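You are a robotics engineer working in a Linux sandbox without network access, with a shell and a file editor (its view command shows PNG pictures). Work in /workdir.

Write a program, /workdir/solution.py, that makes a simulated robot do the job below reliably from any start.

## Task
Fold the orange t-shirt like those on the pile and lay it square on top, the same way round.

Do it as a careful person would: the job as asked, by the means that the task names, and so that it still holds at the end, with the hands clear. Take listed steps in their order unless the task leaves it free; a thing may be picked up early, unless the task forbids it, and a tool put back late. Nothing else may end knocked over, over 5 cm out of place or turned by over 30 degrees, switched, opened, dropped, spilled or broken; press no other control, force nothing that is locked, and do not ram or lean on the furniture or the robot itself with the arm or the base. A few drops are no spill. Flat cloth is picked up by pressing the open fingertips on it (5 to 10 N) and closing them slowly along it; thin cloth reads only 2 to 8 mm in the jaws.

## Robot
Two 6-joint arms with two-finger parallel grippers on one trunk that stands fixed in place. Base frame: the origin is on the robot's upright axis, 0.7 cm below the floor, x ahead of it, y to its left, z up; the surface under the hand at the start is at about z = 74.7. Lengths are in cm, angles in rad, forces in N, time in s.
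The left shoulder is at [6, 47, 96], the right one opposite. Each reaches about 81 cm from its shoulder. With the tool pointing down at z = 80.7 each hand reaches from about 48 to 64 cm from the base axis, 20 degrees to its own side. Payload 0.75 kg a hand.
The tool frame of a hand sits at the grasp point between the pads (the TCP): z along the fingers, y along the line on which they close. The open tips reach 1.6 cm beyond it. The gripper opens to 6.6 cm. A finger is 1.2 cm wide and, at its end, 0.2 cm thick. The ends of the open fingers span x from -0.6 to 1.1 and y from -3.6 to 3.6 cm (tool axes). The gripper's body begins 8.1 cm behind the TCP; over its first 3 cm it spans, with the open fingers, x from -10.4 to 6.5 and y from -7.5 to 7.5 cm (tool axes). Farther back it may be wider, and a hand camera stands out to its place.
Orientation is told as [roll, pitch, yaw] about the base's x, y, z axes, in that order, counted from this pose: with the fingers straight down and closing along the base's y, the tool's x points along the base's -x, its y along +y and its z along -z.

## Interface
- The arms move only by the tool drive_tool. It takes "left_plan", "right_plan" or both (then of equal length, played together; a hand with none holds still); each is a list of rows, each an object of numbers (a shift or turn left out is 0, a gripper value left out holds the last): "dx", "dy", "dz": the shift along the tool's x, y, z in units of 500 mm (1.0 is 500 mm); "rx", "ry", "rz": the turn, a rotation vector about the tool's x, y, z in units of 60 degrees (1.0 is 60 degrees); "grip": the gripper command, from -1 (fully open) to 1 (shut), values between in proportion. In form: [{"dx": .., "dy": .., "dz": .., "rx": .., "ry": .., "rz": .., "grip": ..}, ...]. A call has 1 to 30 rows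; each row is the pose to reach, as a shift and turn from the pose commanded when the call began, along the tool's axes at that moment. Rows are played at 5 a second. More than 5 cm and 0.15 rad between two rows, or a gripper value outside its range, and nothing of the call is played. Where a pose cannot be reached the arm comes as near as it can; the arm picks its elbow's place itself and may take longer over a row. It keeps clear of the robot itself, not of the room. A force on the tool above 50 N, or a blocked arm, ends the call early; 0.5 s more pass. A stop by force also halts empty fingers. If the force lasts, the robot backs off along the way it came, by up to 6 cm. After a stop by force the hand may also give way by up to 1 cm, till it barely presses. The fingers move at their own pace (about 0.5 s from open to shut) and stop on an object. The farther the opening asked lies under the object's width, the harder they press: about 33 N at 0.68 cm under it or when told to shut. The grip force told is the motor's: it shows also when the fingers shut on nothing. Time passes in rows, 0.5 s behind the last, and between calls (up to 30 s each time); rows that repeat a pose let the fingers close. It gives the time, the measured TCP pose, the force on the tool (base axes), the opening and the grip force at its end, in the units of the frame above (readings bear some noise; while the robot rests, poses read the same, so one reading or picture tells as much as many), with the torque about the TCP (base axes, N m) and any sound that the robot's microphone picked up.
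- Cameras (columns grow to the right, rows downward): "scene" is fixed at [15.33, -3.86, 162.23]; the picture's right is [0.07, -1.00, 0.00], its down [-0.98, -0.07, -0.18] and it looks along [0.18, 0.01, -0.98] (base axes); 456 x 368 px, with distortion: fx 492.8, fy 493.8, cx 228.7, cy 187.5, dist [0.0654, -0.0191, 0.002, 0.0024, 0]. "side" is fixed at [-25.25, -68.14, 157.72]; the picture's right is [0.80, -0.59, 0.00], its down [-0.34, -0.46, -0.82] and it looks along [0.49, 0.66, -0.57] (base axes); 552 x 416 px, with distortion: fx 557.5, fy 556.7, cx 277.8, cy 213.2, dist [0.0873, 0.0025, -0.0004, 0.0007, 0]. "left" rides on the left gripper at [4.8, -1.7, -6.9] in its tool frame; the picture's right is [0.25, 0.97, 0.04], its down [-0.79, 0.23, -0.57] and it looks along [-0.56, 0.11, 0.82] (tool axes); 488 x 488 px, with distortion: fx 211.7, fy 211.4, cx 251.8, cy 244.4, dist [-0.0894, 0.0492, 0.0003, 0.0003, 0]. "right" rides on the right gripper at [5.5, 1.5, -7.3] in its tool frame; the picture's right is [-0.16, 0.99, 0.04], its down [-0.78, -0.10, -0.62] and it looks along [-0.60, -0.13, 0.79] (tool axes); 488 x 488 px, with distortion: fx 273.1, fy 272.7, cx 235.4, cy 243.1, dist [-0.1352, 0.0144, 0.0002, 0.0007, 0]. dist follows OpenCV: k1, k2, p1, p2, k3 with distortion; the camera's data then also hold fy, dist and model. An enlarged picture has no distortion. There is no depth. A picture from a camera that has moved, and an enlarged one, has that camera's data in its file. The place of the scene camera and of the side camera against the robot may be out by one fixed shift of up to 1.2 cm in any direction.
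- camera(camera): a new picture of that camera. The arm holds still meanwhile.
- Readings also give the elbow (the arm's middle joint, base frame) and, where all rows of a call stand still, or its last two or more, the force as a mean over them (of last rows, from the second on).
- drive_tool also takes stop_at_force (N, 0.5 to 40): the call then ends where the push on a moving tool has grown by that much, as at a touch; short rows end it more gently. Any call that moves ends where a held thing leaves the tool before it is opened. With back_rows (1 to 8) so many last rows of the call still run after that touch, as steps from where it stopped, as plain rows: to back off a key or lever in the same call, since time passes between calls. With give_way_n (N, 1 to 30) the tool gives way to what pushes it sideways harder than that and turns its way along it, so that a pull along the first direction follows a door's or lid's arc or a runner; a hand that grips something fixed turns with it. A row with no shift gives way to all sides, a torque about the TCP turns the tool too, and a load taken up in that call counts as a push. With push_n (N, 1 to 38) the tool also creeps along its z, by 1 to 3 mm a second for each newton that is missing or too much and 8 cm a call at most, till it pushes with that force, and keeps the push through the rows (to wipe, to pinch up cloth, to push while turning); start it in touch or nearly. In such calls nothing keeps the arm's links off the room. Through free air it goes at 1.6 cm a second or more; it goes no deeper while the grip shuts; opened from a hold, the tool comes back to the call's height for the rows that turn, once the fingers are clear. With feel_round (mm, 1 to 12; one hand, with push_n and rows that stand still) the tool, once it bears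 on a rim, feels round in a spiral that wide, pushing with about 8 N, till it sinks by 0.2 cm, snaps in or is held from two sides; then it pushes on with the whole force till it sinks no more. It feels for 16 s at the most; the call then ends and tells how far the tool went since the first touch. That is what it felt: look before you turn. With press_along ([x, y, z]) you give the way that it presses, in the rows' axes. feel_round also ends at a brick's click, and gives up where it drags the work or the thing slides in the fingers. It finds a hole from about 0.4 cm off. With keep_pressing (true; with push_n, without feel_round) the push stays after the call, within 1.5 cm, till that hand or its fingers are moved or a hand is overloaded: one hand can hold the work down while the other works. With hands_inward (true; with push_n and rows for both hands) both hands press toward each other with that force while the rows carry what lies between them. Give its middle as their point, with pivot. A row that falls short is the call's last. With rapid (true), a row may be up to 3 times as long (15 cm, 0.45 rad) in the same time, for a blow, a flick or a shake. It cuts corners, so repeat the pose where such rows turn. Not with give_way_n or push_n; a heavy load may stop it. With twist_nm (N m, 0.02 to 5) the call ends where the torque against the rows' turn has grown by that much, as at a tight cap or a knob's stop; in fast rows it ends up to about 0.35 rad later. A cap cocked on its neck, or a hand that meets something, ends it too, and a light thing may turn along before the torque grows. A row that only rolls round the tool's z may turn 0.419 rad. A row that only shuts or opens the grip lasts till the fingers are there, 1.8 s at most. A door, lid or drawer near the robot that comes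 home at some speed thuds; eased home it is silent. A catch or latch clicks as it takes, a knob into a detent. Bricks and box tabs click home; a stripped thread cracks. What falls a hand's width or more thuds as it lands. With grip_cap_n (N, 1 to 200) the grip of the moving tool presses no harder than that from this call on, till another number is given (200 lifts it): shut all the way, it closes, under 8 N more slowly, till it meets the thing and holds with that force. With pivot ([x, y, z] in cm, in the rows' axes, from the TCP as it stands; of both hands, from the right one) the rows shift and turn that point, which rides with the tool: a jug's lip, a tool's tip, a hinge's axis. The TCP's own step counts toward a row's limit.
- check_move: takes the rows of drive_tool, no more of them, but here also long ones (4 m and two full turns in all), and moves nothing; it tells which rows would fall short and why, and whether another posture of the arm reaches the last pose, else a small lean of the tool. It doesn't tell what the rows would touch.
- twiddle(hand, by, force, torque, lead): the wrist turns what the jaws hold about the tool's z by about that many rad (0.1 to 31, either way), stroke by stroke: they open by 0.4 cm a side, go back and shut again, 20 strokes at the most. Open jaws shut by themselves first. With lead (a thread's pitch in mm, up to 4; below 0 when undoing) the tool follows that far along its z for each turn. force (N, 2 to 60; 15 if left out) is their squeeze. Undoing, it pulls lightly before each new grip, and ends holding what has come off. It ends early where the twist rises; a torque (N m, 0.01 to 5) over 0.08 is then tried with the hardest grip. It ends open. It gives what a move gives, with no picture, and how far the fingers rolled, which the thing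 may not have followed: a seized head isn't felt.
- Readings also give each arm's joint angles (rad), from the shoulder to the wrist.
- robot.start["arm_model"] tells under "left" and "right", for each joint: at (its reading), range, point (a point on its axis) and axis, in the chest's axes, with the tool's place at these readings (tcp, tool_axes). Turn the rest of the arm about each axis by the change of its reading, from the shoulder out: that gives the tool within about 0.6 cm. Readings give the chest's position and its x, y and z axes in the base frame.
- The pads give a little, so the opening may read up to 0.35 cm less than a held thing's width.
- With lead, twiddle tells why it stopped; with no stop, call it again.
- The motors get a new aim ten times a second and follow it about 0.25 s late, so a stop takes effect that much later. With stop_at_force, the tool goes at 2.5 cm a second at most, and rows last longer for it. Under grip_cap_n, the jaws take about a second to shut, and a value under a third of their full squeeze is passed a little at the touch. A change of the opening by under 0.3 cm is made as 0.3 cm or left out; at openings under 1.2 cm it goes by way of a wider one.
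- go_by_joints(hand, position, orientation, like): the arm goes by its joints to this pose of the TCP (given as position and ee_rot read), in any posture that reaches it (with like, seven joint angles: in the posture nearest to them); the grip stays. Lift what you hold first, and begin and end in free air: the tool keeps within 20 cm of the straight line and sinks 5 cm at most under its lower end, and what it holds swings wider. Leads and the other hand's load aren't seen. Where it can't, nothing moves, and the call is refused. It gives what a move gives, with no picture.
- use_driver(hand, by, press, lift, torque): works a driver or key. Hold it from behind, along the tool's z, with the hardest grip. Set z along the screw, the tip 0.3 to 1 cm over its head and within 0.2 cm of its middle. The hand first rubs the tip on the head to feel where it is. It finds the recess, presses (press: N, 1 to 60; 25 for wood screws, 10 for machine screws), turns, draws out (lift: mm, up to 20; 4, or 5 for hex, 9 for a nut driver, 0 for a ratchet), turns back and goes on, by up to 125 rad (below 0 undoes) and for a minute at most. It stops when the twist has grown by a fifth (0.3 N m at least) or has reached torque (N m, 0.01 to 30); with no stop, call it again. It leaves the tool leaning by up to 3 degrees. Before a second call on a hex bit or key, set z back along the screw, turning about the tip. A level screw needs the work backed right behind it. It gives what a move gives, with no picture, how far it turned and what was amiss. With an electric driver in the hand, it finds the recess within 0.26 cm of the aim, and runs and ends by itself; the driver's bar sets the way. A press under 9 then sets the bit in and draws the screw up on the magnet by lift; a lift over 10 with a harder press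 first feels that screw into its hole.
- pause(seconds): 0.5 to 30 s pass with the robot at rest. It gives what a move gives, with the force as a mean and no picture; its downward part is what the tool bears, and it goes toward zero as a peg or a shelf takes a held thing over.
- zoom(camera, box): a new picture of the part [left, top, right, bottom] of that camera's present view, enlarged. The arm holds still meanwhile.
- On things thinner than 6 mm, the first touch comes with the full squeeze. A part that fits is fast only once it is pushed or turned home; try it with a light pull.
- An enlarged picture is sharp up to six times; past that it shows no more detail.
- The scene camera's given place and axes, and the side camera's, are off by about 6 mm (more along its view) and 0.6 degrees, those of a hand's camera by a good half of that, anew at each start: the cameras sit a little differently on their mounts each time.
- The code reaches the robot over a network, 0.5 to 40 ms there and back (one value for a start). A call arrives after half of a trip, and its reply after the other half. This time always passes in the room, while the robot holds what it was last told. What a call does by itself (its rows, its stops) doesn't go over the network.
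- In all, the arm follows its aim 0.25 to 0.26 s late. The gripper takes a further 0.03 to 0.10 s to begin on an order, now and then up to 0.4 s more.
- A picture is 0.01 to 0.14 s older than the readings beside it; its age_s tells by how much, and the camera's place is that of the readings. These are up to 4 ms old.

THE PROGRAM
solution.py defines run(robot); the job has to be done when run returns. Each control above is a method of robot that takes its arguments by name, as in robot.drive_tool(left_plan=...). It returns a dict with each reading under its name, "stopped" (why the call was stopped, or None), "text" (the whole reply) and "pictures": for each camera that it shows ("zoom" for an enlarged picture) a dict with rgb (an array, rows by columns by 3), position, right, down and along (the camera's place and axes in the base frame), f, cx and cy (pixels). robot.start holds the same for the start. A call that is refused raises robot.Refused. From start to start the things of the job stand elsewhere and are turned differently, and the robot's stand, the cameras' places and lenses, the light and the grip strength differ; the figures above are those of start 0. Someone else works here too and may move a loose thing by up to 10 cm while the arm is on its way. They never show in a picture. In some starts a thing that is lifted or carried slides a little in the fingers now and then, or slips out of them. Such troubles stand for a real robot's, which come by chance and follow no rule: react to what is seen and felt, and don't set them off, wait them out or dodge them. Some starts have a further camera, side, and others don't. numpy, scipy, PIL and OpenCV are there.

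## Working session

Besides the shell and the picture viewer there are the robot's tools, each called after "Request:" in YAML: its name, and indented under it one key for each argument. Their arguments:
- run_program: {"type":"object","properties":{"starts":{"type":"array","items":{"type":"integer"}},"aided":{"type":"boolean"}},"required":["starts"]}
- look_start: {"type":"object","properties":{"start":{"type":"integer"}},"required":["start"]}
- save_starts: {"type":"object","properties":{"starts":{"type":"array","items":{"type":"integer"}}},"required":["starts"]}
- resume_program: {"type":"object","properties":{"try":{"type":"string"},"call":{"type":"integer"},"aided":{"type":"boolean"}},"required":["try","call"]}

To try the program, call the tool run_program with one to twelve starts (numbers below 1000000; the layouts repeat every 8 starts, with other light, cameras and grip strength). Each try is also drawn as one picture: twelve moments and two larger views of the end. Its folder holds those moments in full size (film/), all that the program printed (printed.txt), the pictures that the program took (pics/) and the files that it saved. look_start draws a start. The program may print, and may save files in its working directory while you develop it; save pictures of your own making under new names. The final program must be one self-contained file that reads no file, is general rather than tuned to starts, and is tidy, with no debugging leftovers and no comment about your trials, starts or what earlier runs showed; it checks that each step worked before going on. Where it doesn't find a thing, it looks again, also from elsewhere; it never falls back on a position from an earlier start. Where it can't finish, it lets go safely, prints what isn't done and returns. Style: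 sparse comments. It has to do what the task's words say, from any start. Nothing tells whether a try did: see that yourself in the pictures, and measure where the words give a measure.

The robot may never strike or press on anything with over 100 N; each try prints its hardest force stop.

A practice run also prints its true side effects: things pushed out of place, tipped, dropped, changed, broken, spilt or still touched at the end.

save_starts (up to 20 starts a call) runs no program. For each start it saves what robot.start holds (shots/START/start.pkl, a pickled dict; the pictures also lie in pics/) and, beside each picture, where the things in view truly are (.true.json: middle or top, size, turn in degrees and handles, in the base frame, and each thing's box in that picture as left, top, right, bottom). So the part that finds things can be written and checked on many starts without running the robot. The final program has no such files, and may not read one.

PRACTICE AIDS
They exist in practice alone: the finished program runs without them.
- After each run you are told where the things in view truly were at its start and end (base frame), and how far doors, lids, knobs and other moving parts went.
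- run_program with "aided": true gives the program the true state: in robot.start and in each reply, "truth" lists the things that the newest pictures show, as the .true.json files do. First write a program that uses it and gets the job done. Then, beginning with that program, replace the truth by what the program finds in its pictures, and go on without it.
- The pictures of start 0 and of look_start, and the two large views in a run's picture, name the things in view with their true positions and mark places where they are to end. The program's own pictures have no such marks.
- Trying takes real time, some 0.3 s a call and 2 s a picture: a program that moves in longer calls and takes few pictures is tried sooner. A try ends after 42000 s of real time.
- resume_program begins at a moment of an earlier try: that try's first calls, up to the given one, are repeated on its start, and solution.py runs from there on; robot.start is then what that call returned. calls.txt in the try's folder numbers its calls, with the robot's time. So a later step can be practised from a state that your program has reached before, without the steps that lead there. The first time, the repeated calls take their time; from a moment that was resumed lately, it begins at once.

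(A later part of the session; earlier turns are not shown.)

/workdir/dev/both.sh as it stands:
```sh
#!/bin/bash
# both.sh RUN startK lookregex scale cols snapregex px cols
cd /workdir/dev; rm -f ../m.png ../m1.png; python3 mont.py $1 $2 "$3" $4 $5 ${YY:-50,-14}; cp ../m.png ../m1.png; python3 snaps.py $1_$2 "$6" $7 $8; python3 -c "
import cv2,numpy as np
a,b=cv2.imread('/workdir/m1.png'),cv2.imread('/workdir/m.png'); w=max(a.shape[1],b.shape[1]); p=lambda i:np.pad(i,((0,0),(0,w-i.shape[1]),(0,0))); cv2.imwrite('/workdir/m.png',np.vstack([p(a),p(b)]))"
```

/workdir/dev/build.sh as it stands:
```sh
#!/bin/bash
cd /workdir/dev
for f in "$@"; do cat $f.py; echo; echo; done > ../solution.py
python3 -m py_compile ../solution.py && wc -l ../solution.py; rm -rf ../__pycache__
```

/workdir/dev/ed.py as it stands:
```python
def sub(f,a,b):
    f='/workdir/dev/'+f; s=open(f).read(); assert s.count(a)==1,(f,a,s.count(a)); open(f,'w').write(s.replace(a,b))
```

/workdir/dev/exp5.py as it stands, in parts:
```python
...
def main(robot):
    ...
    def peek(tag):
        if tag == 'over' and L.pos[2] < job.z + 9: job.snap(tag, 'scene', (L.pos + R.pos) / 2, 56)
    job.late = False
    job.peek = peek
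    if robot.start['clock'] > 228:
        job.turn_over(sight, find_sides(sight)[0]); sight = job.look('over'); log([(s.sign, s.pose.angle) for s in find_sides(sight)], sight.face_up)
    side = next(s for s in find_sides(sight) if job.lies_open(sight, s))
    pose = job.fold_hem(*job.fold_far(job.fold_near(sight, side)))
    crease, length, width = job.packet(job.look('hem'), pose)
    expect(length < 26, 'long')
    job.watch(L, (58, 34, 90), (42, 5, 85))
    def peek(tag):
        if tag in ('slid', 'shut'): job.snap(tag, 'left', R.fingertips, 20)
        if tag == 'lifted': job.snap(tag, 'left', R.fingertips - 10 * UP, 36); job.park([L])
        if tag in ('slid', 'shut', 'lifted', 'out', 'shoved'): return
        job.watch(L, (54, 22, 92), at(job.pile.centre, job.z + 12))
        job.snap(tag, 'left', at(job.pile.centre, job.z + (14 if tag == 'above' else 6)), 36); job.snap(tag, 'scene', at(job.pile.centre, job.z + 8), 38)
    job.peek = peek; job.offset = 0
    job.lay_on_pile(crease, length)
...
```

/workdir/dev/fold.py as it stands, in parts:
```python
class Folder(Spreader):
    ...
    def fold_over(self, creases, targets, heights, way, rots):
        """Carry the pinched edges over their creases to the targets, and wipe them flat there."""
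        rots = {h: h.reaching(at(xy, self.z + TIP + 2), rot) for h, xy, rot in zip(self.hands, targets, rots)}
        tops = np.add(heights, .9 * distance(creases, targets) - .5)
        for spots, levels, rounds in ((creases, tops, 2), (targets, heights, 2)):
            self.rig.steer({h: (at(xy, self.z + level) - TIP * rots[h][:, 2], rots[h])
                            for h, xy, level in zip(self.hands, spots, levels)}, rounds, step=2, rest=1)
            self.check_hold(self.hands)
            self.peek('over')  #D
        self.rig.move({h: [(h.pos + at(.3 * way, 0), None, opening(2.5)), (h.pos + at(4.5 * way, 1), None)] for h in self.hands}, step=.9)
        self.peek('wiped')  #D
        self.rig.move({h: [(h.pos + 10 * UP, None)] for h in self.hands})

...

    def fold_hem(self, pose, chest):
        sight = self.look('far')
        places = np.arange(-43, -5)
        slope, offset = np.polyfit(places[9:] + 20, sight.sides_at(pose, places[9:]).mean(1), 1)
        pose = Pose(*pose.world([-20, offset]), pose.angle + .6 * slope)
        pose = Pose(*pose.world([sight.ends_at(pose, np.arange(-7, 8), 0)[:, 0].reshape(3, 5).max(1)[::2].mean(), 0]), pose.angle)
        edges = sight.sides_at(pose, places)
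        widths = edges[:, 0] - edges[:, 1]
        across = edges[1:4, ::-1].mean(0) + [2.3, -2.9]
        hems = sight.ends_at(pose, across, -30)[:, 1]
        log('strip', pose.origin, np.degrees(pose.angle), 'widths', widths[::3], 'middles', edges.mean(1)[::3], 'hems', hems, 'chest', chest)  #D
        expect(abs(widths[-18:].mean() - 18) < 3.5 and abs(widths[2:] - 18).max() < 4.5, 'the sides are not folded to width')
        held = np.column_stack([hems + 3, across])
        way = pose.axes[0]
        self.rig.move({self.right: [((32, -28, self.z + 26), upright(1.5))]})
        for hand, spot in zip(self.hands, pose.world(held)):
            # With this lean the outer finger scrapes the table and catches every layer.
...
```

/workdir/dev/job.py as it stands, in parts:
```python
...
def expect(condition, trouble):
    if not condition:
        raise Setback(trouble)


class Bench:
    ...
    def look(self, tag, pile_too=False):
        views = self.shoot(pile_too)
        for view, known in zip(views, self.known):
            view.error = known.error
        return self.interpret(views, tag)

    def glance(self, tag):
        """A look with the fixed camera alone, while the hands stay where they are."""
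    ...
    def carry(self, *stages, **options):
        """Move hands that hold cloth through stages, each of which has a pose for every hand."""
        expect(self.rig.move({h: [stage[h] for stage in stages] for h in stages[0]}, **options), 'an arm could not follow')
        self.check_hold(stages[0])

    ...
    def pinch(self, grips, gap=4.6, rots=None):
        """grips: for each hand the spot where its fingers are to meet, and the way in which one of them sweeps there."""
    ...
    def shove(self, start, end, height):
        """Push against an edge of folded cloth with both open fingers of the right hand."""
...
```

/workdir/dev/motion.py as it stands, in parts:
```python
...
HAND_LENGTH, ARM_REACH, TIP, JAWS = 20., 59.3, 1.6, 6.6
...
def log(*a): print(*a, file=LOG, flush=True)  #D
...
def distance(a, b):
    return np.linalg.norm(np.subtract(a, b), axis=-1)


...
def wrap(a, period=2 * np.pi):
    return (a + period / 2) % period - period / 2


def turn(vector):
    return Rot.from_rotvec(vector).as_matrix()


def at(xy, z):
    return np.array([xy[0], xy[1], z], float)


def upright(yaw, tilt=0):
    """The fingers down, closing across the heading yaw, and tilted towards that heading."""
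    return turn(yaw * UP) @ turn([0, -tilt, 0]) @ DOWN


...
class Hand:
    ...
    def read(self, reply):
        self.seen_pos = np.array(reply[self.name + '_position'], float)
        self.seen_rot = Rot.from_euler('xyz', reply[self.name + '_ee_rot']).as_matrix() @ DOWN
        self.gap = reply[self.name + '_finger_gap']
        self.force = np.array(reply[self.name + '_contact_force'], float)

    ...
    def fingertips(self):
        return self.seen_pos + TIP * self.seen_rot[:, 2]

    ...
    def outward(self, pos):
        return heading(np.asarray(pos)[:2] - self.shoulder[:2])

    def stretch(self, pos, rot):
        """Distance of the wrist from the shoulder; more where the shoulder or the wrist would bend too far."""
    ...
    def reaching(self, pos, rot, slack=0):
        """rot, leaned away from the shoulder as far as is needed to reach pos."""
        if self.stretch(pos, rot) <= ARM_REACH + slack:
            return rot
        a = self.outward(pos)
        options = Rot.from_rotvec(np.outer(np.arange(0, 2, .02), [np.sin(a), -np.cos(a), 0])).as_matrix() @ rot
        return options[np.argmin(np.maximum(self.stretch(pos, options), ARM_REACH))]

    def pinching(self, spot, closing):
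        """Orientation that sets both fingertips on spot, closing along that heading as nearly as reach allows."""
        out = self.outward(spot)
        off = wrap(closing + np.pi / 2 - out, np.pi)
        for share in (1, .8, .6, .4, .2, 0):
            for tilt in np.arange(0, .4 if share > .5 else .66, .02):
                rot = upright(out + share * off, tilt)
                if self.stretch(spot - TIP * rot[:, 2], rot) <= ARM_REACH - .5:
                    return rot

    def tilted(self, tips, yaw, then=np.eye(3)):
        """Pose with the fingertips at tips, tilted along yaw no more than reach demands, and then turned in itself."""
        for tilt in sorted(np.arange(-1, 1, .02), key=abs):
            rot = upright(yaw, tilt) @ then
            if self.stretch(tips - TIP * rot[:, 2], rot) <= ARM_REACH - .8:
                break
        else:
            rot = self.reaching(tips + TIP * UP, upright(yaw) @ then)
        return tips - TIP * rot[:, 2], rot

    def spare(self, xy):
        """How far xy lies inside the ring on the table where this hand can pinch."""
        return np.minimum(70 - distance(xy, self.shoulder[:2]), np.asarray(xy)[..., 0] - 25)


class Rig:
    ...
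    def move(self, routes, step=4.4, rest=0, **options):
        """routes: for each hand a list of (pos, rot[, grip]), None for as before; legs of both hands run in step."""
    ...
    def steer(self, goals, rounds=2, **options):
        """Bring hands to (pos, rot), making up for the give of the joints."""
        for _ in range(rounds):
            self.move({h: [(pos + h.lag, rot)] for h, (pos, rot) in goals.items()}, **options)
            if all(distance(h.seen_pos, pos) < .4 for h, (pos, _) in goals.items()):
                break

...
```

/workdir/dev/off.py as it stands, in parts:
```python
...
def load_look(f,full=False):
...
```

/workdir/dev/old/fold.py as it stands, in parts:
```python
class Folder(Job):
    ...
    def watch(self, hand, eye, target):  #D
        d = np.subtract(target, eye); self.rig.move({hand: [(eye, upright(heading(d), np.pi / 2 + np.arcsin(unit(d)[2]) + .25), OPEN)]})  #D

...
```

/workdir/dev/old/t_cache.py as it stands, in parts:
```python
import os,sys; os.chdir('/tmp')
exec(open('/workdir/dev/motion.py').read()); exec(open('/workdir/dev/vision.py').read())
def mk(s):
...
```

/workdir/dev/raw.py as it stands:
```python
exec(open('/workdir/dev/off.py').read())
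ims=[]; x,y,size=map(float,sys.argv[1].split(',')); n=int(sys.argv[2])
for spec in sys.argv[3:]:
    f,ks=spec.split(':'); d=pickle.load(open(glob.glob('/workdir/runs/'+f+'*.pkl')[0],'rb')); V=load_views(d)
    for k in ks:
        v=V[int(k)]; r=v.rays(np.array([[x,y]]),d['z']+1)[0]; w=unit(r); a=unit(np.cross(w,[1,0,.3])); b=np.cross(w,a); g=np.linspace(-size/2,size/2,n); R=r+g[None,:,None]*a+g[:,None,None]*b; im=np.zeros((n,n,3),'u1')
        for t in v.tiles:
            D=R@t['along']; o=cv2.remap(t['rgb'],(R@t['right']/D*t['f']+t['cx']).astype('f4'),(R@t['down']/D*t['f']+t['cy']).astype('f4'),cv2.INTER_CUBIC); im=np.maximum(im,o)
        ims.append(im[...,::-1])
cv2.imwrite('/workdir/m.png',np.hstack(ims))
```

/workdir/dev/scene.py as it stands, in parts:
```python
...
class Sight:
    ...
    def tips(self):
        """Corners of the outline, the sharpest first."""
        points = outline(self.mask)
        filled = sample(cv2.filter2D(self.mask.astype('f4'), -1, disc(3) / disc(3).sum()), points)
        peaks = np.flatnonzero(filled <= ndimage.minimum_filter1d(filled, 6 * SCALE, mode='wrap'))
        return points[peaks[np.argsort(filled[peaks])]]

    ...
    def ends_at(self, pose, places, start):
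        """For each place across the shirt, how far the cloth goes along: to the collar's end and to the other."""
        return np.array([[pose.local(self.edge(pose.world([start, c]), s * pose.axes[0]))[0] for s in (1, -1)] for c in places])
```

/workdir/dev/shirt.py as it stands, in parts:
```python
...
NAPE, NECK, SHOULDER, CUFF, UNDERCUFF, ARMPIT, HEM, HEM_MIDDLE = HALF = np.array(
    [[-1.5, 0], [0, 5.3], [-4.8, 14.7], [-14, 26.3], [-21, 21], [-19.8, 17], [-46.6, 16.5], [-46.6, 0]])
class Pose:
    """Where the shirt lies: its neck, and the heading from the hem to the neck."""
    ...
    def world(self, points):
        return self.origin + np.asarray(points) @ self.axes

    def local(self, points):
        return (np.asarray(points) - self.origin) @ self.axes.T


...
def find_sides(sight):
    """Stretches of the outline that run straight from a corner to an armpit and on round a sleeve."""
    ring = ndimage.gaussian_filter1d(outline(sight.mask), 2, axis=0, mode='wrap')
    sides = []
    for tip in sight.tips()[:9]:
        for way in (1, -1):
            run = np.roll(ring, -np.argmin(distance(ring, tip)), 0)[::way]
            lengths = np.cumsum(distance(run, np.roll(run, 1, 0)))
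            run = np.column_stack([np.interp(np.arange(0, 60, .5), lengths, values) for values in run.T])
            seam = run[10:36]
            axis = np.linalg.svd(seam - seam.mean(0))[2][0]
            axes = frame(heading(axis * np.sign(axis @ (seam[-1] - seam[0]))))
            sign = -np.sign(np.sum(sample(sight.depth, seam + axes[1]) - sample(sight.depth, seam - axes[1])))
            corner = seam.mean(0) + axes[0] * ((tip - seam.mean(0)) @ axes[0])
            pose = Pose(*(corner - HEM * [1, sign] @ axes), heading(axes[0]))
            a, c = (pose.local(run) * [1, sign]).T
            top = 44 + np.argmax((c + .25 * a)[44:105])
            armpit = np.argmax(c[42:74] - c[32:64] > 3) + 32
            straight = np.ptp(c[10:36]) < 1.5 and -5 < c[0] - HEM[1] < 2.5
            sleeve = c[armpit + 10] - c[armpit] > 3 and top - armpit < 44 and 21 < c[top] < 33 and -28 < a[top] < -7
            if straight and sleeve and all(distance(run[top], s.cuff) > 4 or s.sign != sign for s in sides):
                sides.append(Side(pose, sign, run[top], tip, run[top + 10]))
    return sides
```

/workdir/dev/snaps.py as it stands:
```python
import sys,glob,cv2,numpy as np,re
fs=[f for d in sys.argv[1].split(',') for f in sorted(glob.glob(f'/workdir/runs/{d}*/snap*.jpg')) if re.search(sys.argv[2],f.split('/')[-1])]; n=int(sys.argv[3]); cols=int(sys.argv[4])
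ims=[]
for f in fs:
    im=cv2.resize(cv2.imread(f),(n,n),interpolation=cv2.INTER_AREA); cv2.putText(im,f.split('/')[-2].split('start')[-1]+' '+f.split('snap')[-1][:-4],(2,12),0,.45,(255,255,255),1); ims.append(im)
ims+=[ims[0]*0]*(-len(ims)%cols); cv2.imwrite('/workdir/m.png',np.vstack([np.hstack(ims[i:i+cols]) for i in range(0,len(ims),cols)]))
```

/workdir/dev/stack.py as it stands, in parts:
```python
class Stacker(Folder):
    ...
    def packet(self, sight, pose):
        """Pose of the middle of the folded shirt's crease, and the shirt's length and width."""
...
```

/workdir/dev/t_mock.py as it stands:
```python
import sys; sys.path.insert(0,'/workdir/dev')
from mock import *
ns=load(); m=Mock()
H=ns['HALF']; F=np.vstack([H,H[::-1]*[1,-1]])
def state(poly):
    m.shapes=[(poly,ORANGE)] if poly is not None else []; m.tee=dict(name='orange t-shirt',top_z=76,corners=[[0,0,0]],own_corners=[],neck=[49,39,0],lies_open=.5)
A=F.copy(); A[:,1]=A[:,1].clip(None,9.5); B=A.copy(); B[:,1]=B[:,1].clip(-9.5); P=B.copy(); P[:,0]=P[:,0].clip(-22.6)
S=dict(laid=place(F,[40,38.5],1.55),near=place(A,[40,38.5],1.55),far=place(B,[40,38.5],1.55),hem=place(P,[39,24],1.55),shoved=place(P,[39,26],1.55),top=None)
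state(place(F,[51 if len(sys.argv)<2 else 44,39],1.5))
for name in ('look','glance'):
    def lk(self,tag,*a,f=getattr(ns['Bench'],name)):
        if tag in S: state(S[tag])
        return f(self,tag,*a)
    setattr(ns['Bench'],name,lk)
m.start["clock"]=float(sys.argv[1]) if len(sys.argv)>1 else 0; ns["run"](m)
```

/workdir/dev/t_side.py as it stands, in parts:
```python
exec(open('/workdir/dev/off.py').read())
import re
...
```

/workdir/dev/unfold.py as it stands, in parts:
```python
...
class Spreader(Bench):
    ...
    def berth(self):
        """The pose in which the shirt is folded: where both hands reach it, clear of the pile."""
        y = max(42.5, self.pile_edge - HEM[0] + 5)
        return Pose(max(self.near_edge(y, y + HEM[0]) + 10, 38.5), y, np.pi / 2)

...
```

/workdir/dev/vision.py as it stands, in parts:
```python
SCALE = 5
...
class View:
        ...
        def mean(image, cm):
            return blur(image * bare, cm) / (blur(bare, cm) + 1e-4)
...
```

View /workdir/m.png

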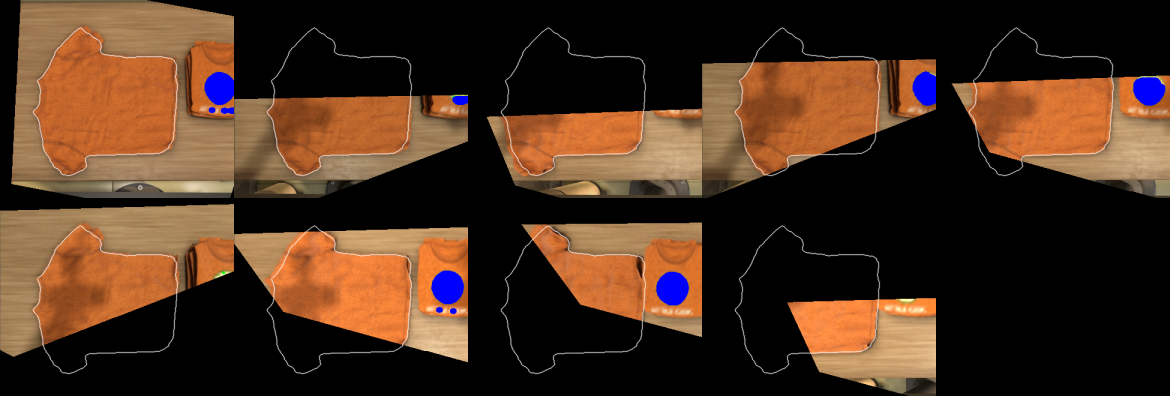

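```bash
cd /workdir/dev; cat > /tmp/a.py <<'E'
exec(open('/workdir/dev/off.py').read())
src=open('/workdir/dev/shirt.py').read().replace("            if straight and sleeve and","            if straight: print(tip,way,np.ptp(c[10:36]).round(2),armpit,(c[armpit+10]-c[armpit]).round(2),top,c[top].round(1),a[top].round(1),sleeve,c[36:90:4])\n            if straight and sleeve and")
exec(src)
for r in ('020','019'):
    s,d=load_look(glob.glob(f'/workdir/runs/{r}_start21/look01*.pkl')[0]); print(s.tips()[:12].tolist()); find_sides(s)
E
python3 /tmp/a.py; cat t_side.py
```

```text
[[72.8, 25.4], [72.8, 25.200000000000003], [45.0, 41.0], [55.2, 39.6], [26.6, 23.200000000000003], [62.0, -6.0], [62.2, -5.799999999999997], [23.799999999999997, 31.0], [67.8, 18.6], [32.6, -4.0], [65.0, 33.6], [32.0, 37.4]]
[72.8 25.4] 1 1.02 32 -0.17 46 16.4 -24.2 False [16.02 16.01 16.28 15.79 14.23 13.2  12.29 11.77 11.93 10.28  8.53  7.17  5.72  4.3 ]
[72.8 25.2] 1 1.01 32 -0.28 46 16.4 -24.2 False [15.97 15.94 16.15 15.87 14.27 13.17 12.26 11.62 11.79 10.3   8.51  7.11  5.67  4.23]
[45. 41.] 1 1.07 32 -1.59 44 14.0 -25.7 False [15.8  15.23 14.03 13.15 11.41  9.43  7.46  5.54  4.59  3.97  2.04  0.08 -1.86 -3.79]
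[55.2 39.6] -1 1.03 32 -1.15 44 14.8 -24.9 False [15.86 15.43 14.77 13.18 11.2   9.21  7.22  5.47  4.64  2.76  0.93 -0.84 -2.65 -4.46]
[62. -6.] 1 0.3 45 3.15 74 26.5 -15.4 True [16.77 17.07 17.31 17.73 19.12 21.06 22.65 23.79 24.92 26.19 26.03 24.81 23.43 22.04]
[62. -6.] -1 0.6 32 -0.55 53 15.5 -20.5 False [16.21 15.96 15.87 15.75 15.64 14.89 13.87 12.29 10.42  8.43  6.43  4.43  2.45  0.45]
[62.2 -5.8] 1 0.34 45 3.33 74 26.4 -15.3 True [16.81 17.1  17.34 17.79 19.3  21.24 22.75 23.91 24.99 26.28 25.89 24.64 23.26 21.86]
[62.2 -5.8] -1 0.59 32 -0.57 53 15.5 -20.5 False [16.2  15.97 15.83 15.75 15.62 14.95 13.92 12.4  10.55  8.57  6.57  4.57  2.58  0.58]
[23.8 31. ] -1 1.12 32 -0.55 48 16.2 -23.5 False [16.01 15.65 15.92 16.22 14.56 13.32 12.47 11.7  11.62 10.68  8.92  7.33  5.88  4.51]
[[73.0, 25.200000000000003], [45.0, 41.0], [55.2, 39.6], [26.6, 23.200000000000003], [62.2, -5.799999999999997], [62.0, -6.0], [67.8, 18.6], [23.799999999999997, 31.0], [32.4, -3.5999999999999943], [65.0, 33.6], [32.0, 37.4], [54.0, -7.0]]
[73.  25.2] 1 1.01 32 -0.29 46 16.4 -24.1 False [15.97 15.94 16.14 15.87 14.27 13.17 12.26 11.61 11.79 10.3   8.51  7.11  5.67  4.23]
[45. 41.] 1 1.07 32 -1.59 44 14.0 -25.7 False [15.8  15.23 14.03 13.15 11.41  9.43  7.46  5.54  4.59  3.97  2.04  0.08 -1.86 -3.79]
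[55.2 39.6] -1 1.03 32 -1.15 44 14.8 -24.9 False [15.86 15.43 14.78 13.33 11.36  9.37  7.37  5.57  4.72  2.9   1.04 -0.73 -2.53 -4.36]
[62.2 -5.8] 1 0.36 44 3.01 74 26.6 -15.4 True [16.79 17.07 17.29 17.83 19.35 21.28 22.77 23.96 25.   26.41 26.02 24.79 23.41 22.02]
[62.2 -5.8] -1 0.59 32 -0.46 53 15.6 -20.4 False [16.23 16.05 15.85 15.85 15.64 14.99 13.86 12.41 10.56  8.58  6.58  4.58  2.59  0.59]
[62. -6.] 1 0.35 45 3.26 74 26.7 -15.4 True [16.77 17.05 17.28 17.77 19.16 21.1  22.68 23.84 24.9  26.28 26.15 24.93 23.56 22.17]
[62. -6.] -1 0.59 32 -0.48 53 15.6 -20.5 False [16.25 16.07 15.89 15.87 15.66 14.93 13.83 12.29 10.42  8.44  6.44  4.44  2.45  0.45]
[23.8 31. ] -1 1.12 32 -0.55 48 16.2 -23.5 False [16.01 15.65 15.92 16.22 14.56 13.32 12.47 11.7  11.62 10.68  8.92  7.33  5.88  4.51]
[32.4 -3.6] 1 0.17 32 -0.08 57 15.6 -18.9 False [16.48 16.33 16.33 15.75 15.61 15.66 14.93 13.39 11.41  9.42  7.42  5.43  3.44  1.47]
[32.4 -3.6] -1 0.15 51 3.47 78 22.7 -11.9 True [16.59 16.56 16.51 16.58 16.63 17.63 19.61 21.19 22.02 22.78 22.91 22.14 20.67 19.27]
exec(open('/workdir/dev/off.py').read())
import re
ims=[]
for f in sorted(sum((glob.glob(f'/workdir/runs/{r}_*/look*.pkl') for r in sys.argv[1].split(',')),[])):
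    if not re.search(sys.argv[2],f): continue
    try: s,d=load_look(f)
    except Exception as e: continue
    if s.area<float(sys.argv[3]): continue
    S=find_sides(s); im=d['im']; C=np.array(d['tee']['own_corners'])[:,:2] if d['tee'] else np.zeros((4,2)); line(im,outline(s.mask),(255,255,255))
    out=[]
    for q in S:
        e=min(max(distance(q.hem,C[h]),distance(q.cuff,C[c])) for h,c in ((1,2),(0,3)))
        line(im,[q.hem,q.cuff,q.sleeve],(255,0,0) if e<8 else (0,0,0),False); dot(im,q.cuff,(0,255,0),4); out.append((int(q.sign),round(e),q.pose.local(q.cuff).round().tolist()))
    text(im,'%s %s a%d g%d'%(f.split('/')[-2][2:].replace('_start',':'),f.split('look')[-1][:2],s.area,area(s.green))); ims.append(im)
sheet(ims,int(sys.argv[4]),float(sys.argv[5])); print(len(ims))
```

```bash
cd /workdir/dev; python3 - <<'E'
from ed import sub
sub('shirt.py',"sight.tips()[:9]","sight.tips()")
sub('scene.py',"""        peaks = np.flatnonzero(filled <= ndimage.minimum_filter1d(filled, 6 * SCALE, mode='wrap'))
        return points[peaks[np.argsort(filled[peaks])]]""","""        rank = np.argsort(np.argsort(filled))
        peaks = np.flatnonzero(rank == ndimage.minimum_filter1d(rank, 6 * SCALE, mode='wrap'))
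        return points[peaks[np.argsort(rank[peaks])][:13]]""")
E
./build.sh motion vision scene shirt job unfold fold stack shim exp5; python3 t_mock.py 2>&1 | tail; grep -v "^  [lr] " /tmp/mock/log.txt | tail -1 | cut -c1-200
```

```text
1248 ../solution.py
real 17.72691535949707
```

Request:
resume_program:
  try: "007_start21"
  call: 188
  aided: true

```text
start 21: the program ran to its end; ended at 305 s after 109 calls; force stops 0; side effects: class tee is still touched; picture: runs/021_start21/film.png
truly, at the start (base frame, cm): orange t-shirt middle [46.9, 9.9, 76.9], its own corners (two of the hem, then the upper outer ends) [[41.6, 13.6, 74.0], [47.7, 13.1, 75.9], [52.3, 3.9, 73.9], [41.3, 17.0, 73.9]], the middle of its top edge [58.8, 10.7, 74.0], 20% lying open; folded orange t-shirt middle [53.8, -19.8, 78.7]; folded orange t-shirt middle [53.7, -20.4, 76.7]; folded orange t-shirt middle [54.3, -19.7, 74.8]
truly, at the end (base frame, cm): orange t-shirt middle [40.2, 16.2, 74.7], its own corners (two of the hem, then the upper outer ends) [[41.3, -7.8, 76.4], [38.4, -5.7, 76.6], [43.2, 26.9, 76.5], [33.1, 27.6, 76.3]], the middle of its top edge [39.5, 37.4, 74.0], 45% lying open; folded orange t-shirt middle [54.2, -19.7, 74.7]; folded orange t-shirt middle [53.8, -19.8, 78.6]; folded orange t-shirt middle [53.7, -20.4, 76.7]
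^^^^^^^^^^^^^^^^^^^^^^^^^^^^
  File "solution.py", line 689, in expect
    raise Setback(trouble)
<run_path>.Setback: a hand has no hold of the cloth
```

```bash
cd /workdir/dev; grep -v "^  [lr] \|^LOOK\|^pinch\|^laid" ../runs/021_start21/log.txt | cut -c1-300 | sed -n 5,42p; ./both.sh 021 start21 "near|far|hem" 1.3 3 "." 250 6
```

```text
fold side 1 [[-11.1, 22.079495702261617], [-44.9, 12.6]] (9.8, 7.1) [[41.00102131906918, 28.762827738810692], [36.64333366124441, -5.0024331584726625]]
half [38.95 39.75] 91.47732399064498 near [8.2 8.5 8.6 8.8 8.9 8.8 8.9 8.8 9.  8.7 8.6 8.5 8.2] fit 0.9393939393939394 False
fold side -1 [[-11.100000000000001, -21.400000000000006], [-45.400000000000006, -13.499999999999996]] (np.float64(8.133333333333333), np.float64(6.933333333333333)) [[34.702266137494625, 28.53947397881445], [41.0847369373396, -5.6073277233820065]]
strip [39.59 40.07] 91.44176109301617 widths [17.6 17.8 18.1 17.8 17.6 17.7 17.5 17.5 17.7 17.4 17.5 17.6 17.1] middles [-0.9  -0.7  -0.55 -0.3  -0.1  -0.05  0.15  0.15  0.15  0.   -0.05 -0.1  -0.15] hems [-48.6 -48.1] chest 8.633333333333333
Traceback (most recent call last):
  File "solution.py", line 1207, in run
    try: main(Shim(robot))
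         ~~~~^^^^^^^^^^^^^
  File "solution.py", line 1233, in main
    pose = job.fold_hem(*job.fold_far(job.fold_near(sight, side)))
  File "solution.py", line 1090, in fold_hem
    self.pinch({hand: (spot, way)}, 5.4, {hand: rot})
    ~~~~~~~~~~^^^^^^^^^^^^^^^^^^^^^^^^^^^^^^^^^^^^^^^
  File "solution.py", line 855, in pinch
    self.check_hold(grips)
    ~~~~~~~~~~~~~~~^^^^^^^
  File "solution.py", line 834, in check_hold
    expect(all(h.gap > THIN for h in hands), 'a hand has no hold of the cloth')
    ~~~~~~^^^^^^^^^^^^^^^^^^^^^^^^^^^^^^^^^^^^^^^^^^^^^^^^^^^^^^^^^^^^^^^^^^^^^
  File "solution.py", line 689, in expect
    raise Setback(trouble)
<run_path>.Setback: a hand has no hold of the cloth

real 609.3660793304443
```

View /workdir/m.png

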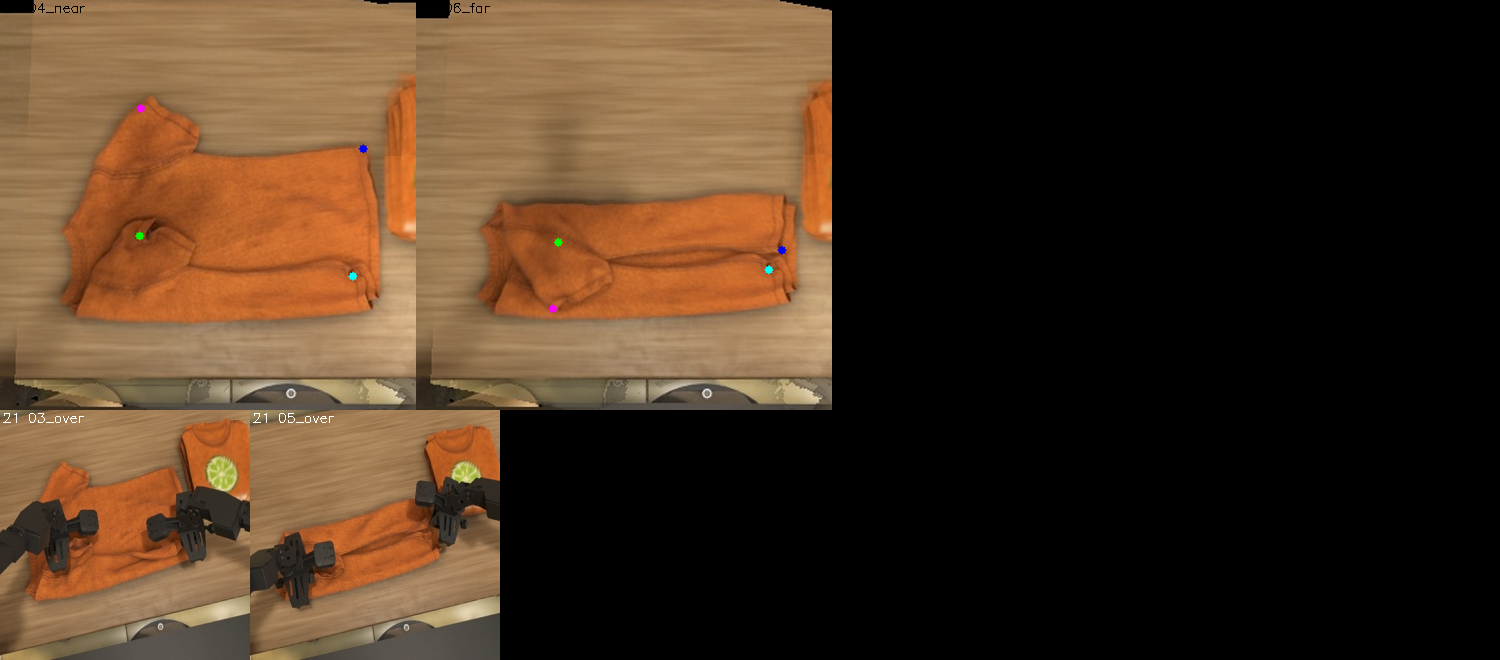

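```bash
cd /workdir/dev; for r in 014 015 019 021; do echo $r; grep -A22 "^strip" ../runs/${r}_start21/log.txt | grep -B1 "^pinch\|push_n" | grep -v "^--\|^strip"| cut -c1-140; done; python3 raw.py 42,-6,22 450 021_start21/look06:346
```

```text
014
  r t294.9 (3s) cmd [ 34.  -24.   99.8] err [-0.   0.1 -0.5] F [3.7 3.1 1.7] gap 6.60 
pinch left [46.18 -3.87] 71 [  0. -23. -40.]
pinch right [31.84 -5.02] 71 [  0.   0. 166.]
  r t299.2 (7s) cmd [31.1 -7.6 76.4] err [ 0.1 -0.2  0. ] F [1.1 1.5 2. ] gap 5.50 
  l t301.7 (29s) cmd [45.7 -3.4 76.9] err [-1.  -1.2 -0.5] F [-2.9 -1.1  8.4] gap 0.57 {'push_n': 6}
  r t301.7 (29s) cmd [31.8 -5.  76.4] err [ 0.3 -0.6 -0.9] F [-3.4 -9.2  7.9] gap 0.66 {'push_n': 6}
015
  r t295.3 (2s) cmd [ 32.  -28.   99.8] err [-0.1  0.  -0.7] F [4.2 5.5 1.3] gap 6.60 
pinch left [49.07  0.02] 90 [-10. -19.  -5.]
  l t299.9 (10s) cmd [47.7 -2.6 76.2] err [0.6 0.3 0.5] F [-7.2 10.6 11.9] gap 5.52 
  l t302.4 (34s) cmd [48.1  0.1 76.2] err [-0.3 -1.   0.2] F [  6.2 -10.2   7.8] gap 0.73 {'push_n': 6}
  l t303.6 (13s) cmd [48.5  0.7 77.7] err [-0.7 -0.7 -1.1] F [ 4.6 -7.2  1.8] gap 0.66 
pinch right [34.99 -2.2 ] 90 [ -7.  -0. 172.]
  r t308.0 (7s) cmd [34.5 -4.9 76.8] err [-0.1 -0.5 -0.6] F [-0.8 -2.1  2.5] gap 5.30 
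  r t310.6 (31s) cmd [34.9 -2.2 76.8] err [ 0.1 -0.5 -1.4] F [-3.5 -8.1  7.7] gap 0.35 {'push_n': 6}
019
  r t296.9 (2s) cmd [ 32.  -28.   99.8] err [-0.1 -0.1 -0.7] F [4.8 3.9 1.1] gap 6.58 
pinch left [48.35 -5.72] 91 [-23. -27.  -0.]
  l t301.6 (14s) cmd [46.8 -6.9 75.6] err [ 0.3 -0.9  1.8] F [ 1.4 -2.6 14.2] gap 5.41 
  l t304.2 (34s) cmd [47.3 -4.4 75.6] err [-0.3 -1.2  0.9] F [  4.6 -10.1   8.2] gap 0.24 {'push_n': 6}
  l t305.6 (12s) cmd [47.5 -4.6 79.7] err [-0.7  0.5 -2.6] F [ 4.6 -7.3 -5.7] gap 0.24 
pinch right [34.06 -6.56] 91 [ -7.  -0. 172.]
  r t310.1 (5s) cmd [33.6 -9.2 76.7] err [-0.  -0.6 -0.6] F [-1.2 -2.4  2.5] gap 5.39 
  r t312.6 (20s) cmd [33.9 -6.6 76.7] err [ 0.2 -0.6 -1.3] F [-3.3 -7.5  8.3] gap 0.81 {'push_n': 6}
021
  r t297.4 (2s) cmd [ 32.  -28.   99.8] err [-0.1  0.  -0.7] F [4.2 4.9 1. ] gap 6.58 
pinch left [48.1  -5.33] 91 [-21. -26.  -0.]
  l t302.1 (7s) cmd [46.1 -7.2 75.6] err [ 1.2 -0.2  1.8] F [ 3.6 -3.4 15.9] gap 5.46 
  l t304.6 (33s) cmd [46.6 -4.7 75.6] err [-0.  -0.7  0.9] F [ 1.4 -5.   8.9] gap 0.00 {'push_n': 6}
```

View /workdir/m.png

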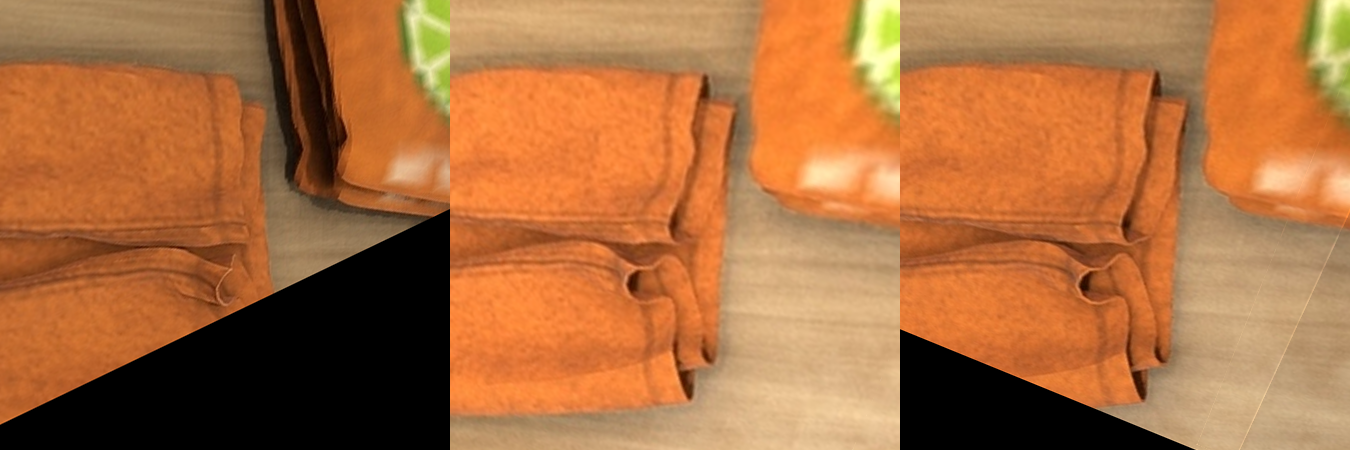

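```bash
cd /workdir/dev; python3 - <<'E'
from ed import sub
s=open('fold.py').read()
i=s.index("        across = edges[1:4")
s=s[:i]+'''        across = edges[1:4].mean(0) + [-2.8, 2.8]
        hems = sight.ends_at(pose, across, -30)[:, 1]
        log('strip', pose.origin, np.degrees(pose.angle), 'widths', widths[::3], 'middles', edges.mean(1)[::3], 'hems', hems, 'chest', chest)  #D
        expect(abs(widths[-18:].mean() - 18) < 3.5 and abs(widths[2:] - 18).max() < 4.5, 'the sides are not folded to width')
        held, way = np.column_stack([hems + 3.7, across]), pose.axes[0]
        yaws = pose.angle - 1.5 * np.pi + .1, pose.angle - np.pi / 2 + .1
        self.rig.move({self.left: [((32, 20, self.z + 26), upright(-1.5))]})
        rots = [h.tilted(at(spot, self.z), yaw, least=least)[1]
                for h, spot, yaw, least in zip(self.hands, pose.world(held - [[2.8, 0], [0, 0]]), yaws, (-.36, 0))]
        # With this lean the outer fingers scrape the table and catch every layer.
        self.pinch({h: (spot, way) for h, spot in zip(self.hands, pose.world(held))}, 5.6,
                   {h: rot @ turn([.13 * h.side, 0, 0]) for h, rot in zip(self.hands, rots)})
        self.peek('hem')  #D
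        held[:, 1] += .5, -.5
        ends = np.column_stack([-1 - 3.7 + hems.mean() - hems, held[:, 1] - across.mean() + edges[-18:].mean()])
        # The right hand reaches the collar only once the strip has been drawn along by its raised hem.
        rise, slack = 22, 10.2
        pull = next(d for d in np.arange(2, 99, .5) if self.right.spare(pose.world(ends[1] - [d + slack, 0])) > -.5
                    or self.left.spare(pose.world(held[0] - [d, 0])) < -3 or pose.world([-26 - d - slack, 0])[1] < self.pile_edge)

        def raised(shift):
            goals = {}
            for hand, spot, rot in zip(self.hands, pose.world(held + [shift, 0]), rots):
                rot = hand.reaching(at(spot, self.z + rise + TIP), rot)
                goals[hand] = at(spot, self.z + rise) - TIP * rot[:, 2], rot
            return goals
        self.carry(raised(slack - 2), step=2.5)
        self.rig.steer(raised(-pull), step=2)
        self.peek('drawn')  #D
        drawn = np.mean([p[0] - pose.local(h.fingertips[:2])[0] for h, p in zip(self.hands, held)]) + slack
        n0 = self.tee['neck']; self.glance('drawn'); log('drawn', drawn, 'pull', pull, 'true', distance(n0, self.tee['neck']), [h.fingertips[2] - self.z for h in self.hands])  #D
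        pose = Pose(*pose.world([-drawn, 0]), pose.angle)
        self.fold_over(pose.world((held + ends) / 2), pose.world(ends), (3.4, 3.4), way, rots)
        return pose
'''
open('fold.py','w').write(s)
sub('motion.py',"then=np.eye(3)):","then=np.eye(3), least=0):")
sub('motion.py',"sorted(np.arange(-1, 1, .02), key=abs)","sorted(np.arange(-1, 1, .02), key=lambda t: abs(t - least))")
sub('unfold.py',"y = max(42.5, self.pile_edge - HEM[0] + 5)","y = max(41, self.pile_edge - HEM[0] + 6.5)")
sub('exp5.py',"    job.watch(L, (58, 34, 90)","""    if crease.origin[1] < job.pile_edge + 15:
        job.shove(crease.world([-2, 0]), crease.world([job.pile_edge + 16 - crease.origin[1], 0]), .5); crease, length, width = job.packet(job.look('shoved'), pose)
    job.watch(L, (58, 34, 90)""")
E
cat > /tmp/a.py <<'E'
exec(open('/workdir/dev/off.py').read())
st={'chest position':[0,0,96],'arm_model':{n: {'point': [None, [6, 47 * s, 0]]} for n, s in (('left', 1), ('right', -1))}}
for n in ('left','right'): st.update({n+'_position':[0,0,0],n+'_ee_rot':[0,0,0],n+'_finger_gap':0,n+'_contact_force':[0,0,0]})
L,R=Hand('left',st),Hand('right',st)
def need(h,p,yaw):
    for t in sorted(np.arange(-.7,.7,.02),key=abs):
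        r=upright(yaw,t)@turn([.13*h.side,0,0])
        if h.stretch(at(p,74)-TIP*r[:,2],r)<=ARM_REACH-.3: return round(t,2)
for y in (-12,-9,-6,-3,0,2):
    print(y,'L',[need(L,(x,y-2.8),-np.pi+d) for x in (32,35) for d in (.1,0,-.2)],'R',[need(R,(x,y),d) for x in (45,48) for d in (0,.1,.25)])
E
python3 /tmp/a.py | sed 's/np.float64//g'
```

```text
-12 L [None, None, None, None, None, None] R [(0.0), (0.0), (0.0), (0.0), (0.0), (0.0)]
-9 L [None, None, None, None, None, None] R [(0.0), (0.0), (0.0), (0.0), (0.0), (0.0)]
-6 L [None, None, (-0.52), None, None, None] R [(0.0), (0.0), (0.0), (0.0), (0.0), (0.0)]
-3 L [None, (-0.32), (-0.18), None, (-0.56), (-0.28)] R [(0.0), (0.0), (0.0), (0.0), (0.02), (0.04)]
0 L [(0.0), (0.0), (0.0), (-0.16), (-0.12), (-0.06)] R [(0.0), (0.02), (0.04), (0.14), (0.14), (0.14)]
2 L [(0.0), (0.0), (0.0), (0.0), (0.0), (0.0)] R [(0.12), (0.12), (0.12), (0.26), (0.24), (0.24)]
```

```bash
cd /workdir/dev; python3 - <<'E'
from ed import sub
sub('motion.py',"then=np.eye(3), least=0):","then=np.eye(3)):")
sub('motion.py',"key=lambda t: abs(t - least))","key=abs)")
s=open('motion.py').read(); i=s.index("    def pinching"); j=s.index("    def tilted")
s=s[:i]+'''    def first_to_reach(self, spot, rots):
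        return next((rot for rot in rots if self.stretch(spot - TIP * rot[:, 2], rot) <= ARM_REACH - .5), None)

    def pinching(self, spot, closing):
        """Orientation that sets both fingertips on spot, closing along that heading as nearly as reach allows."""
        out = self.outward(spot)
        off = wrap(closing + np.pi / 2 - out, np.pi)
        return self.first_to_reach(spot, (upright(out + share * off, tilt) for share in (1, .8, .6, .4, .2, 0)
                                          for tilt in np.arange(0, .4 if share > .5 else .66, .02)))

'''+s[j:]
open('motion.py','w').write(s)
s=open('fold.py').read(); i=s.index("        yaws = pose"); j=s.index("        self.peek('hem')")
s=s[:i]+'''        rots = self.pinch_hem(pose, held)
'''+s[j:]
s=s.replace("    def fold_hem(",'''    def pinch_hem(self, pose, held):
        """The hands stand back to back, and lean so that the outer fingers scrape the table and catch every layer."""
        spots, way, rots = pose.world(held), pose.axes[0], {}
        for hand, spot, yaw, tilts in zip(self.hands, spots, (-1.5 * np.pi, -np.pi / 2), ((-.34, -.4, -.46), (0, .07, .14, .2))):
            options = (upright(pose.angle + yaw - hand.side * skew, tilt) @ turn([.12 * hand.side, 0, 0])
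                       for skew in np.arange(.1, .9, .1) for tilt in tilts)
            rots[hand] = hand.first_to_reach(at(spot - 2.8 * way * (hand is self.left), self.z), options)
        self.rig.move({self.left: [((32, 20, self.z + 26), upright(-1.7))]})
        self.pinch({h: (spot, way) for h, spot in zip(self.hands, spots)}, 5.6, rots)
        return [rots[h] @ turn([-.12 * h.side, 0, 0]) for h in self.hands]

    def fold_hem(''')
open('fold.py','w').write(s)
sub('fold.py',"        rots = {h: h.reaching(at(xy, self.z + TIP + 2), rot) for h, xy, rot in zip(self.hands, targets, rots)}",
"""        mirror = np.eye(3) - 2 * np.outer(at(way, 0), at(way, 0))
        rots = {h: h.reaching(at(xy, self.z + TIP + 2), mirror @ rot * [1, -1, 1]) for h, xy, rot in zip(self.hands, targets, rots)}""")
E
./build.sh motion vision scene shirt job unfold fold stack shim exp5; python3 t_mock.py 2>&1 | tail; grep -v "^  [lr] " /tmp/mock/log.txt | grep "^pinch\|^drawn\|^real\|Err\|Setb" | cut -c1-200
```

```text
1256 ../solution.py
pinch left [28.26 26.54] -3 [  0.   0. -93.]
pinch right [35.18 -4.58] -3 [ 0.  0. 87.]
pinch left [61.72 24.12] 179 [  0. -19. -77.]
pinch right [51.9  -6.39] 179 [  0. -18.  89.]
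pinch left [32.4  -4.28] 89 [ -7.  23. 173.]
pinch right [45.9  -4.48] 89 [7. 0. 4.]
drawn 23.199999999999964 pull 13.0 true 0.0 [np.float64(21.99999999999997), np.float64(21.999999999999986)]
real 16.480780124664307
```

Request:
resume_program:
  try: "007_start21"
  call: 188
  aided: true

```text
start 21: the program ran to its end; ended at 434 s after 261 calls; force stops 0; side effects: none; picture: runs/022_start21/film.png
truly, at the start (base frame, cm): orange t-shirt middle [46.9, 9.9, 76.9], its own corners (two of the hem, then the upper outer ends) [[41.6, 13.6, 74.0], [47.7, 13.1, 75.9], [52.3, 3.9, 73.9], [41.3, 17.0, 73.9]], the middle of its top edge [58.8, 10.7, 74.0], 20% lying open; folded orange t-shirt middle [53.8, -19.8, 78.7]; folded orange t-shirt middle [53.7, -20.4, 76.7]; folded orange t-shirt middle [54.3, -19.7, 74.8]
truly, at the end (base frame, cm): orange t-shirt middle [47.3, -19.1, 81.2], its own corners (two of the hem, then the upper outer ends) [[56.5, -14.3, 83.0], [57.9, -22.0, 81.9], [47.7, -13.9, 80.9], [51.1, -26.1, 81.4]], the middle of its top edge [59.5, -14.4, 82.0], 22% lying open; folded orange t-shirt middle [53.6, -19.6, 78.5]; folded orange t-shirt middle [53.6, -20.4, 76.6]; folded orange t-shirt middle [54.3, -19.7, 74.7]
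```

```bash
cd /workdir/dev; grep -v "^  [lr] .*[0-9] $\|^LOOK\|^laid" ../runs/022_start21/log.txt | cut -c1-260 | sed -n 9,52p; ./both.sh 022 start21 "far|hem|shoved" 1.3 3 "." 250 6
```

```text
fold side 1 [[-11.1, 22.096081152200792], [-44.9, 12.6]] (9.8, 7.1) [[41.02388883703229, 32.44815710542605], [36.77906120087261, -1.3334846419004123]]
half [38.91 43.45] 91.43233669293187 near [7.9 8.2 8.4 8.5 8.6 8.7 8.8 9.  8.9 8.8 8.8 8.7 8.4] fit 1.0 False
pinch left [60.52 30.98] -179 [  0.  -2. -89.]
pinch right [53.22 -1.11] -179 [  0. -28.  62.]
  l t272.6 (30s) cmd [61.5 30.9 77.7] err [ 0.3  0.3 -2. ] F [12.2 -2.7  8.1] gap 0.24 {'push_n': 6}
  r t272.6 (30s) cmd [53.7 -1.8 77.3] err [ 1.  -0.1 -1.9] F [-5.  -6.   8.1] gap 0.18 {'push_n': 6}
fold side -1 [[-11.1, -21.3], [-45.2, -13.199999999999994]] (np.float64(8.066666666666666), np.float64(6.866666666666666)) [[34.618564990311896, 32.235349782412314], [41.16916079119433, -1.7115159735519825]]
strip [39.59 43.66] 92.0385994239373 widths [16.2 16.7 16.8 17.2 17.4 17.4 17.6 17.7 17.7 17.5 17.7 17.7 17.3] middles [-0.5  -0.55 -0.3  -0.2  -0.2  -0.1   0.    0.05  0.15  0.15  0.15  0.05 -0.05] hems [-48.2 -48.5] chest 8.766666666666667
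pinch left [36.21 -0.99] 92 [ -7.  19. 176.]
pinch right [47.21 -0.9 ] 92 [ 7. -8.  8.]
  l t305.9 (51s) cmd [35.5 -1.9 77. ] err [-0.3 -0.6 -1.2] F [  3.3 -10.6   7.7] gap 0.51 {'push_n': 6}
  r t305.9 (51s) cmd [47.1 -0.8 77. ] err [ 0.4 -0.4 -1.6] F [-8.2 -9.7  7.9] gap 0.33 {'push_n': 6}
drawn 25.16417867542442 pull 15.0 true 25.94089435620908 [np.float64(21.957146260578895), np.float64(22.58918403280458)]
  ! None ['right hand out of reach, approached as far as the arm can: row 6 (row 6: joint 2 at its end (1 is at the shoulder); short by 0.9 cm and 0.07 rad)']
packet [42.96  7.04] 86.22717035903895 size 23.1 19.3 fill 0.96 [[ 10.8  11.8  12.2  11.   11.1  11.3  11.4  11.3]
 [-11.2 -11.3 -11.4 -11.5 -11.5 -11.6 -11.7 -11.8]] [[  9.5   9.7   9.8   9.7   9.8   9.7   9.6   9.4]
 [ -8.8  -9.1  -9.3  -9.7  -9.8 -10.  -10.1 -10.1]] [[32.8, -4.6, 75.8], [50.4, -4.5, 74.6], [53.2, 16.9, 75.1], [34.8, 18.3, 76.7]] 4.550000000000011
shove [42.08 -6.44] [43.08  8.78] True
packet [43.5  19.78] 75.32050947315578 size 23.4 19.0 fill 0.95 [[ 10.3  12.1  11.8  10.4  11.1  11.5  12.   11.4]
 [-12.1 -12.  -11.8 -11.5 -11.  -10.6 -11.3 -11.6]] [[  9.9   9.9   9.8   9.7   9.7   9.5   9.3   8.9]
 [ -8.2  -8.5  -9.   -9.4  -9.7  -9.9 -10.1 -10.4]] [[31.9, 9.2, 75.6], [48.5, 6.5, 74.5], [55.2, 27.1, 74.8], [37.2, 31.5, 76.6]] 4.450000000000003
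offset -0.8729314574508671
overhang [[-0.9580565374406458, -2.6580565374406504], [-0.45805653744064756, -0.15805653744064685], [-0.6230915172572704, -1.0230915172572637], [0.576908482742736, -1.6230915172572686]] lime [[-5.1, -0.5], [-5.1, 0.4]]
true [[-17.3, 5.3], [-12.7, -12.0], [8.1, -1.9], [5.4, 9.1]] pile [[-10.0, -9.7], [9.5, -10.8], [12.4, 7.3], [-9.6, 9.0]] neck [5.57 4.65] thick 4.599999999999994
overhang [[-1.1580565374406468, -2.6580565374406504], [-0.45805653744064756, -0.15805653744064685], [-0.6230915172572704, -0.9230915172572587], [6.076908482742741, 4.476908482742733]] lime [[-5.1, -0.5], [-5.1, 0.4]]
true [[-17.3, 5.3], [-12.7, -12.0], [8.1, -1.9], [5.4, 9.1]] pile [[-10.0, -9.7], [9.5, -10.8], [12.4, 7.3], [-9.6, 9.0]] neck [5.57 4.65] thick 4.599999999999994
real 1449.4879069328308
```

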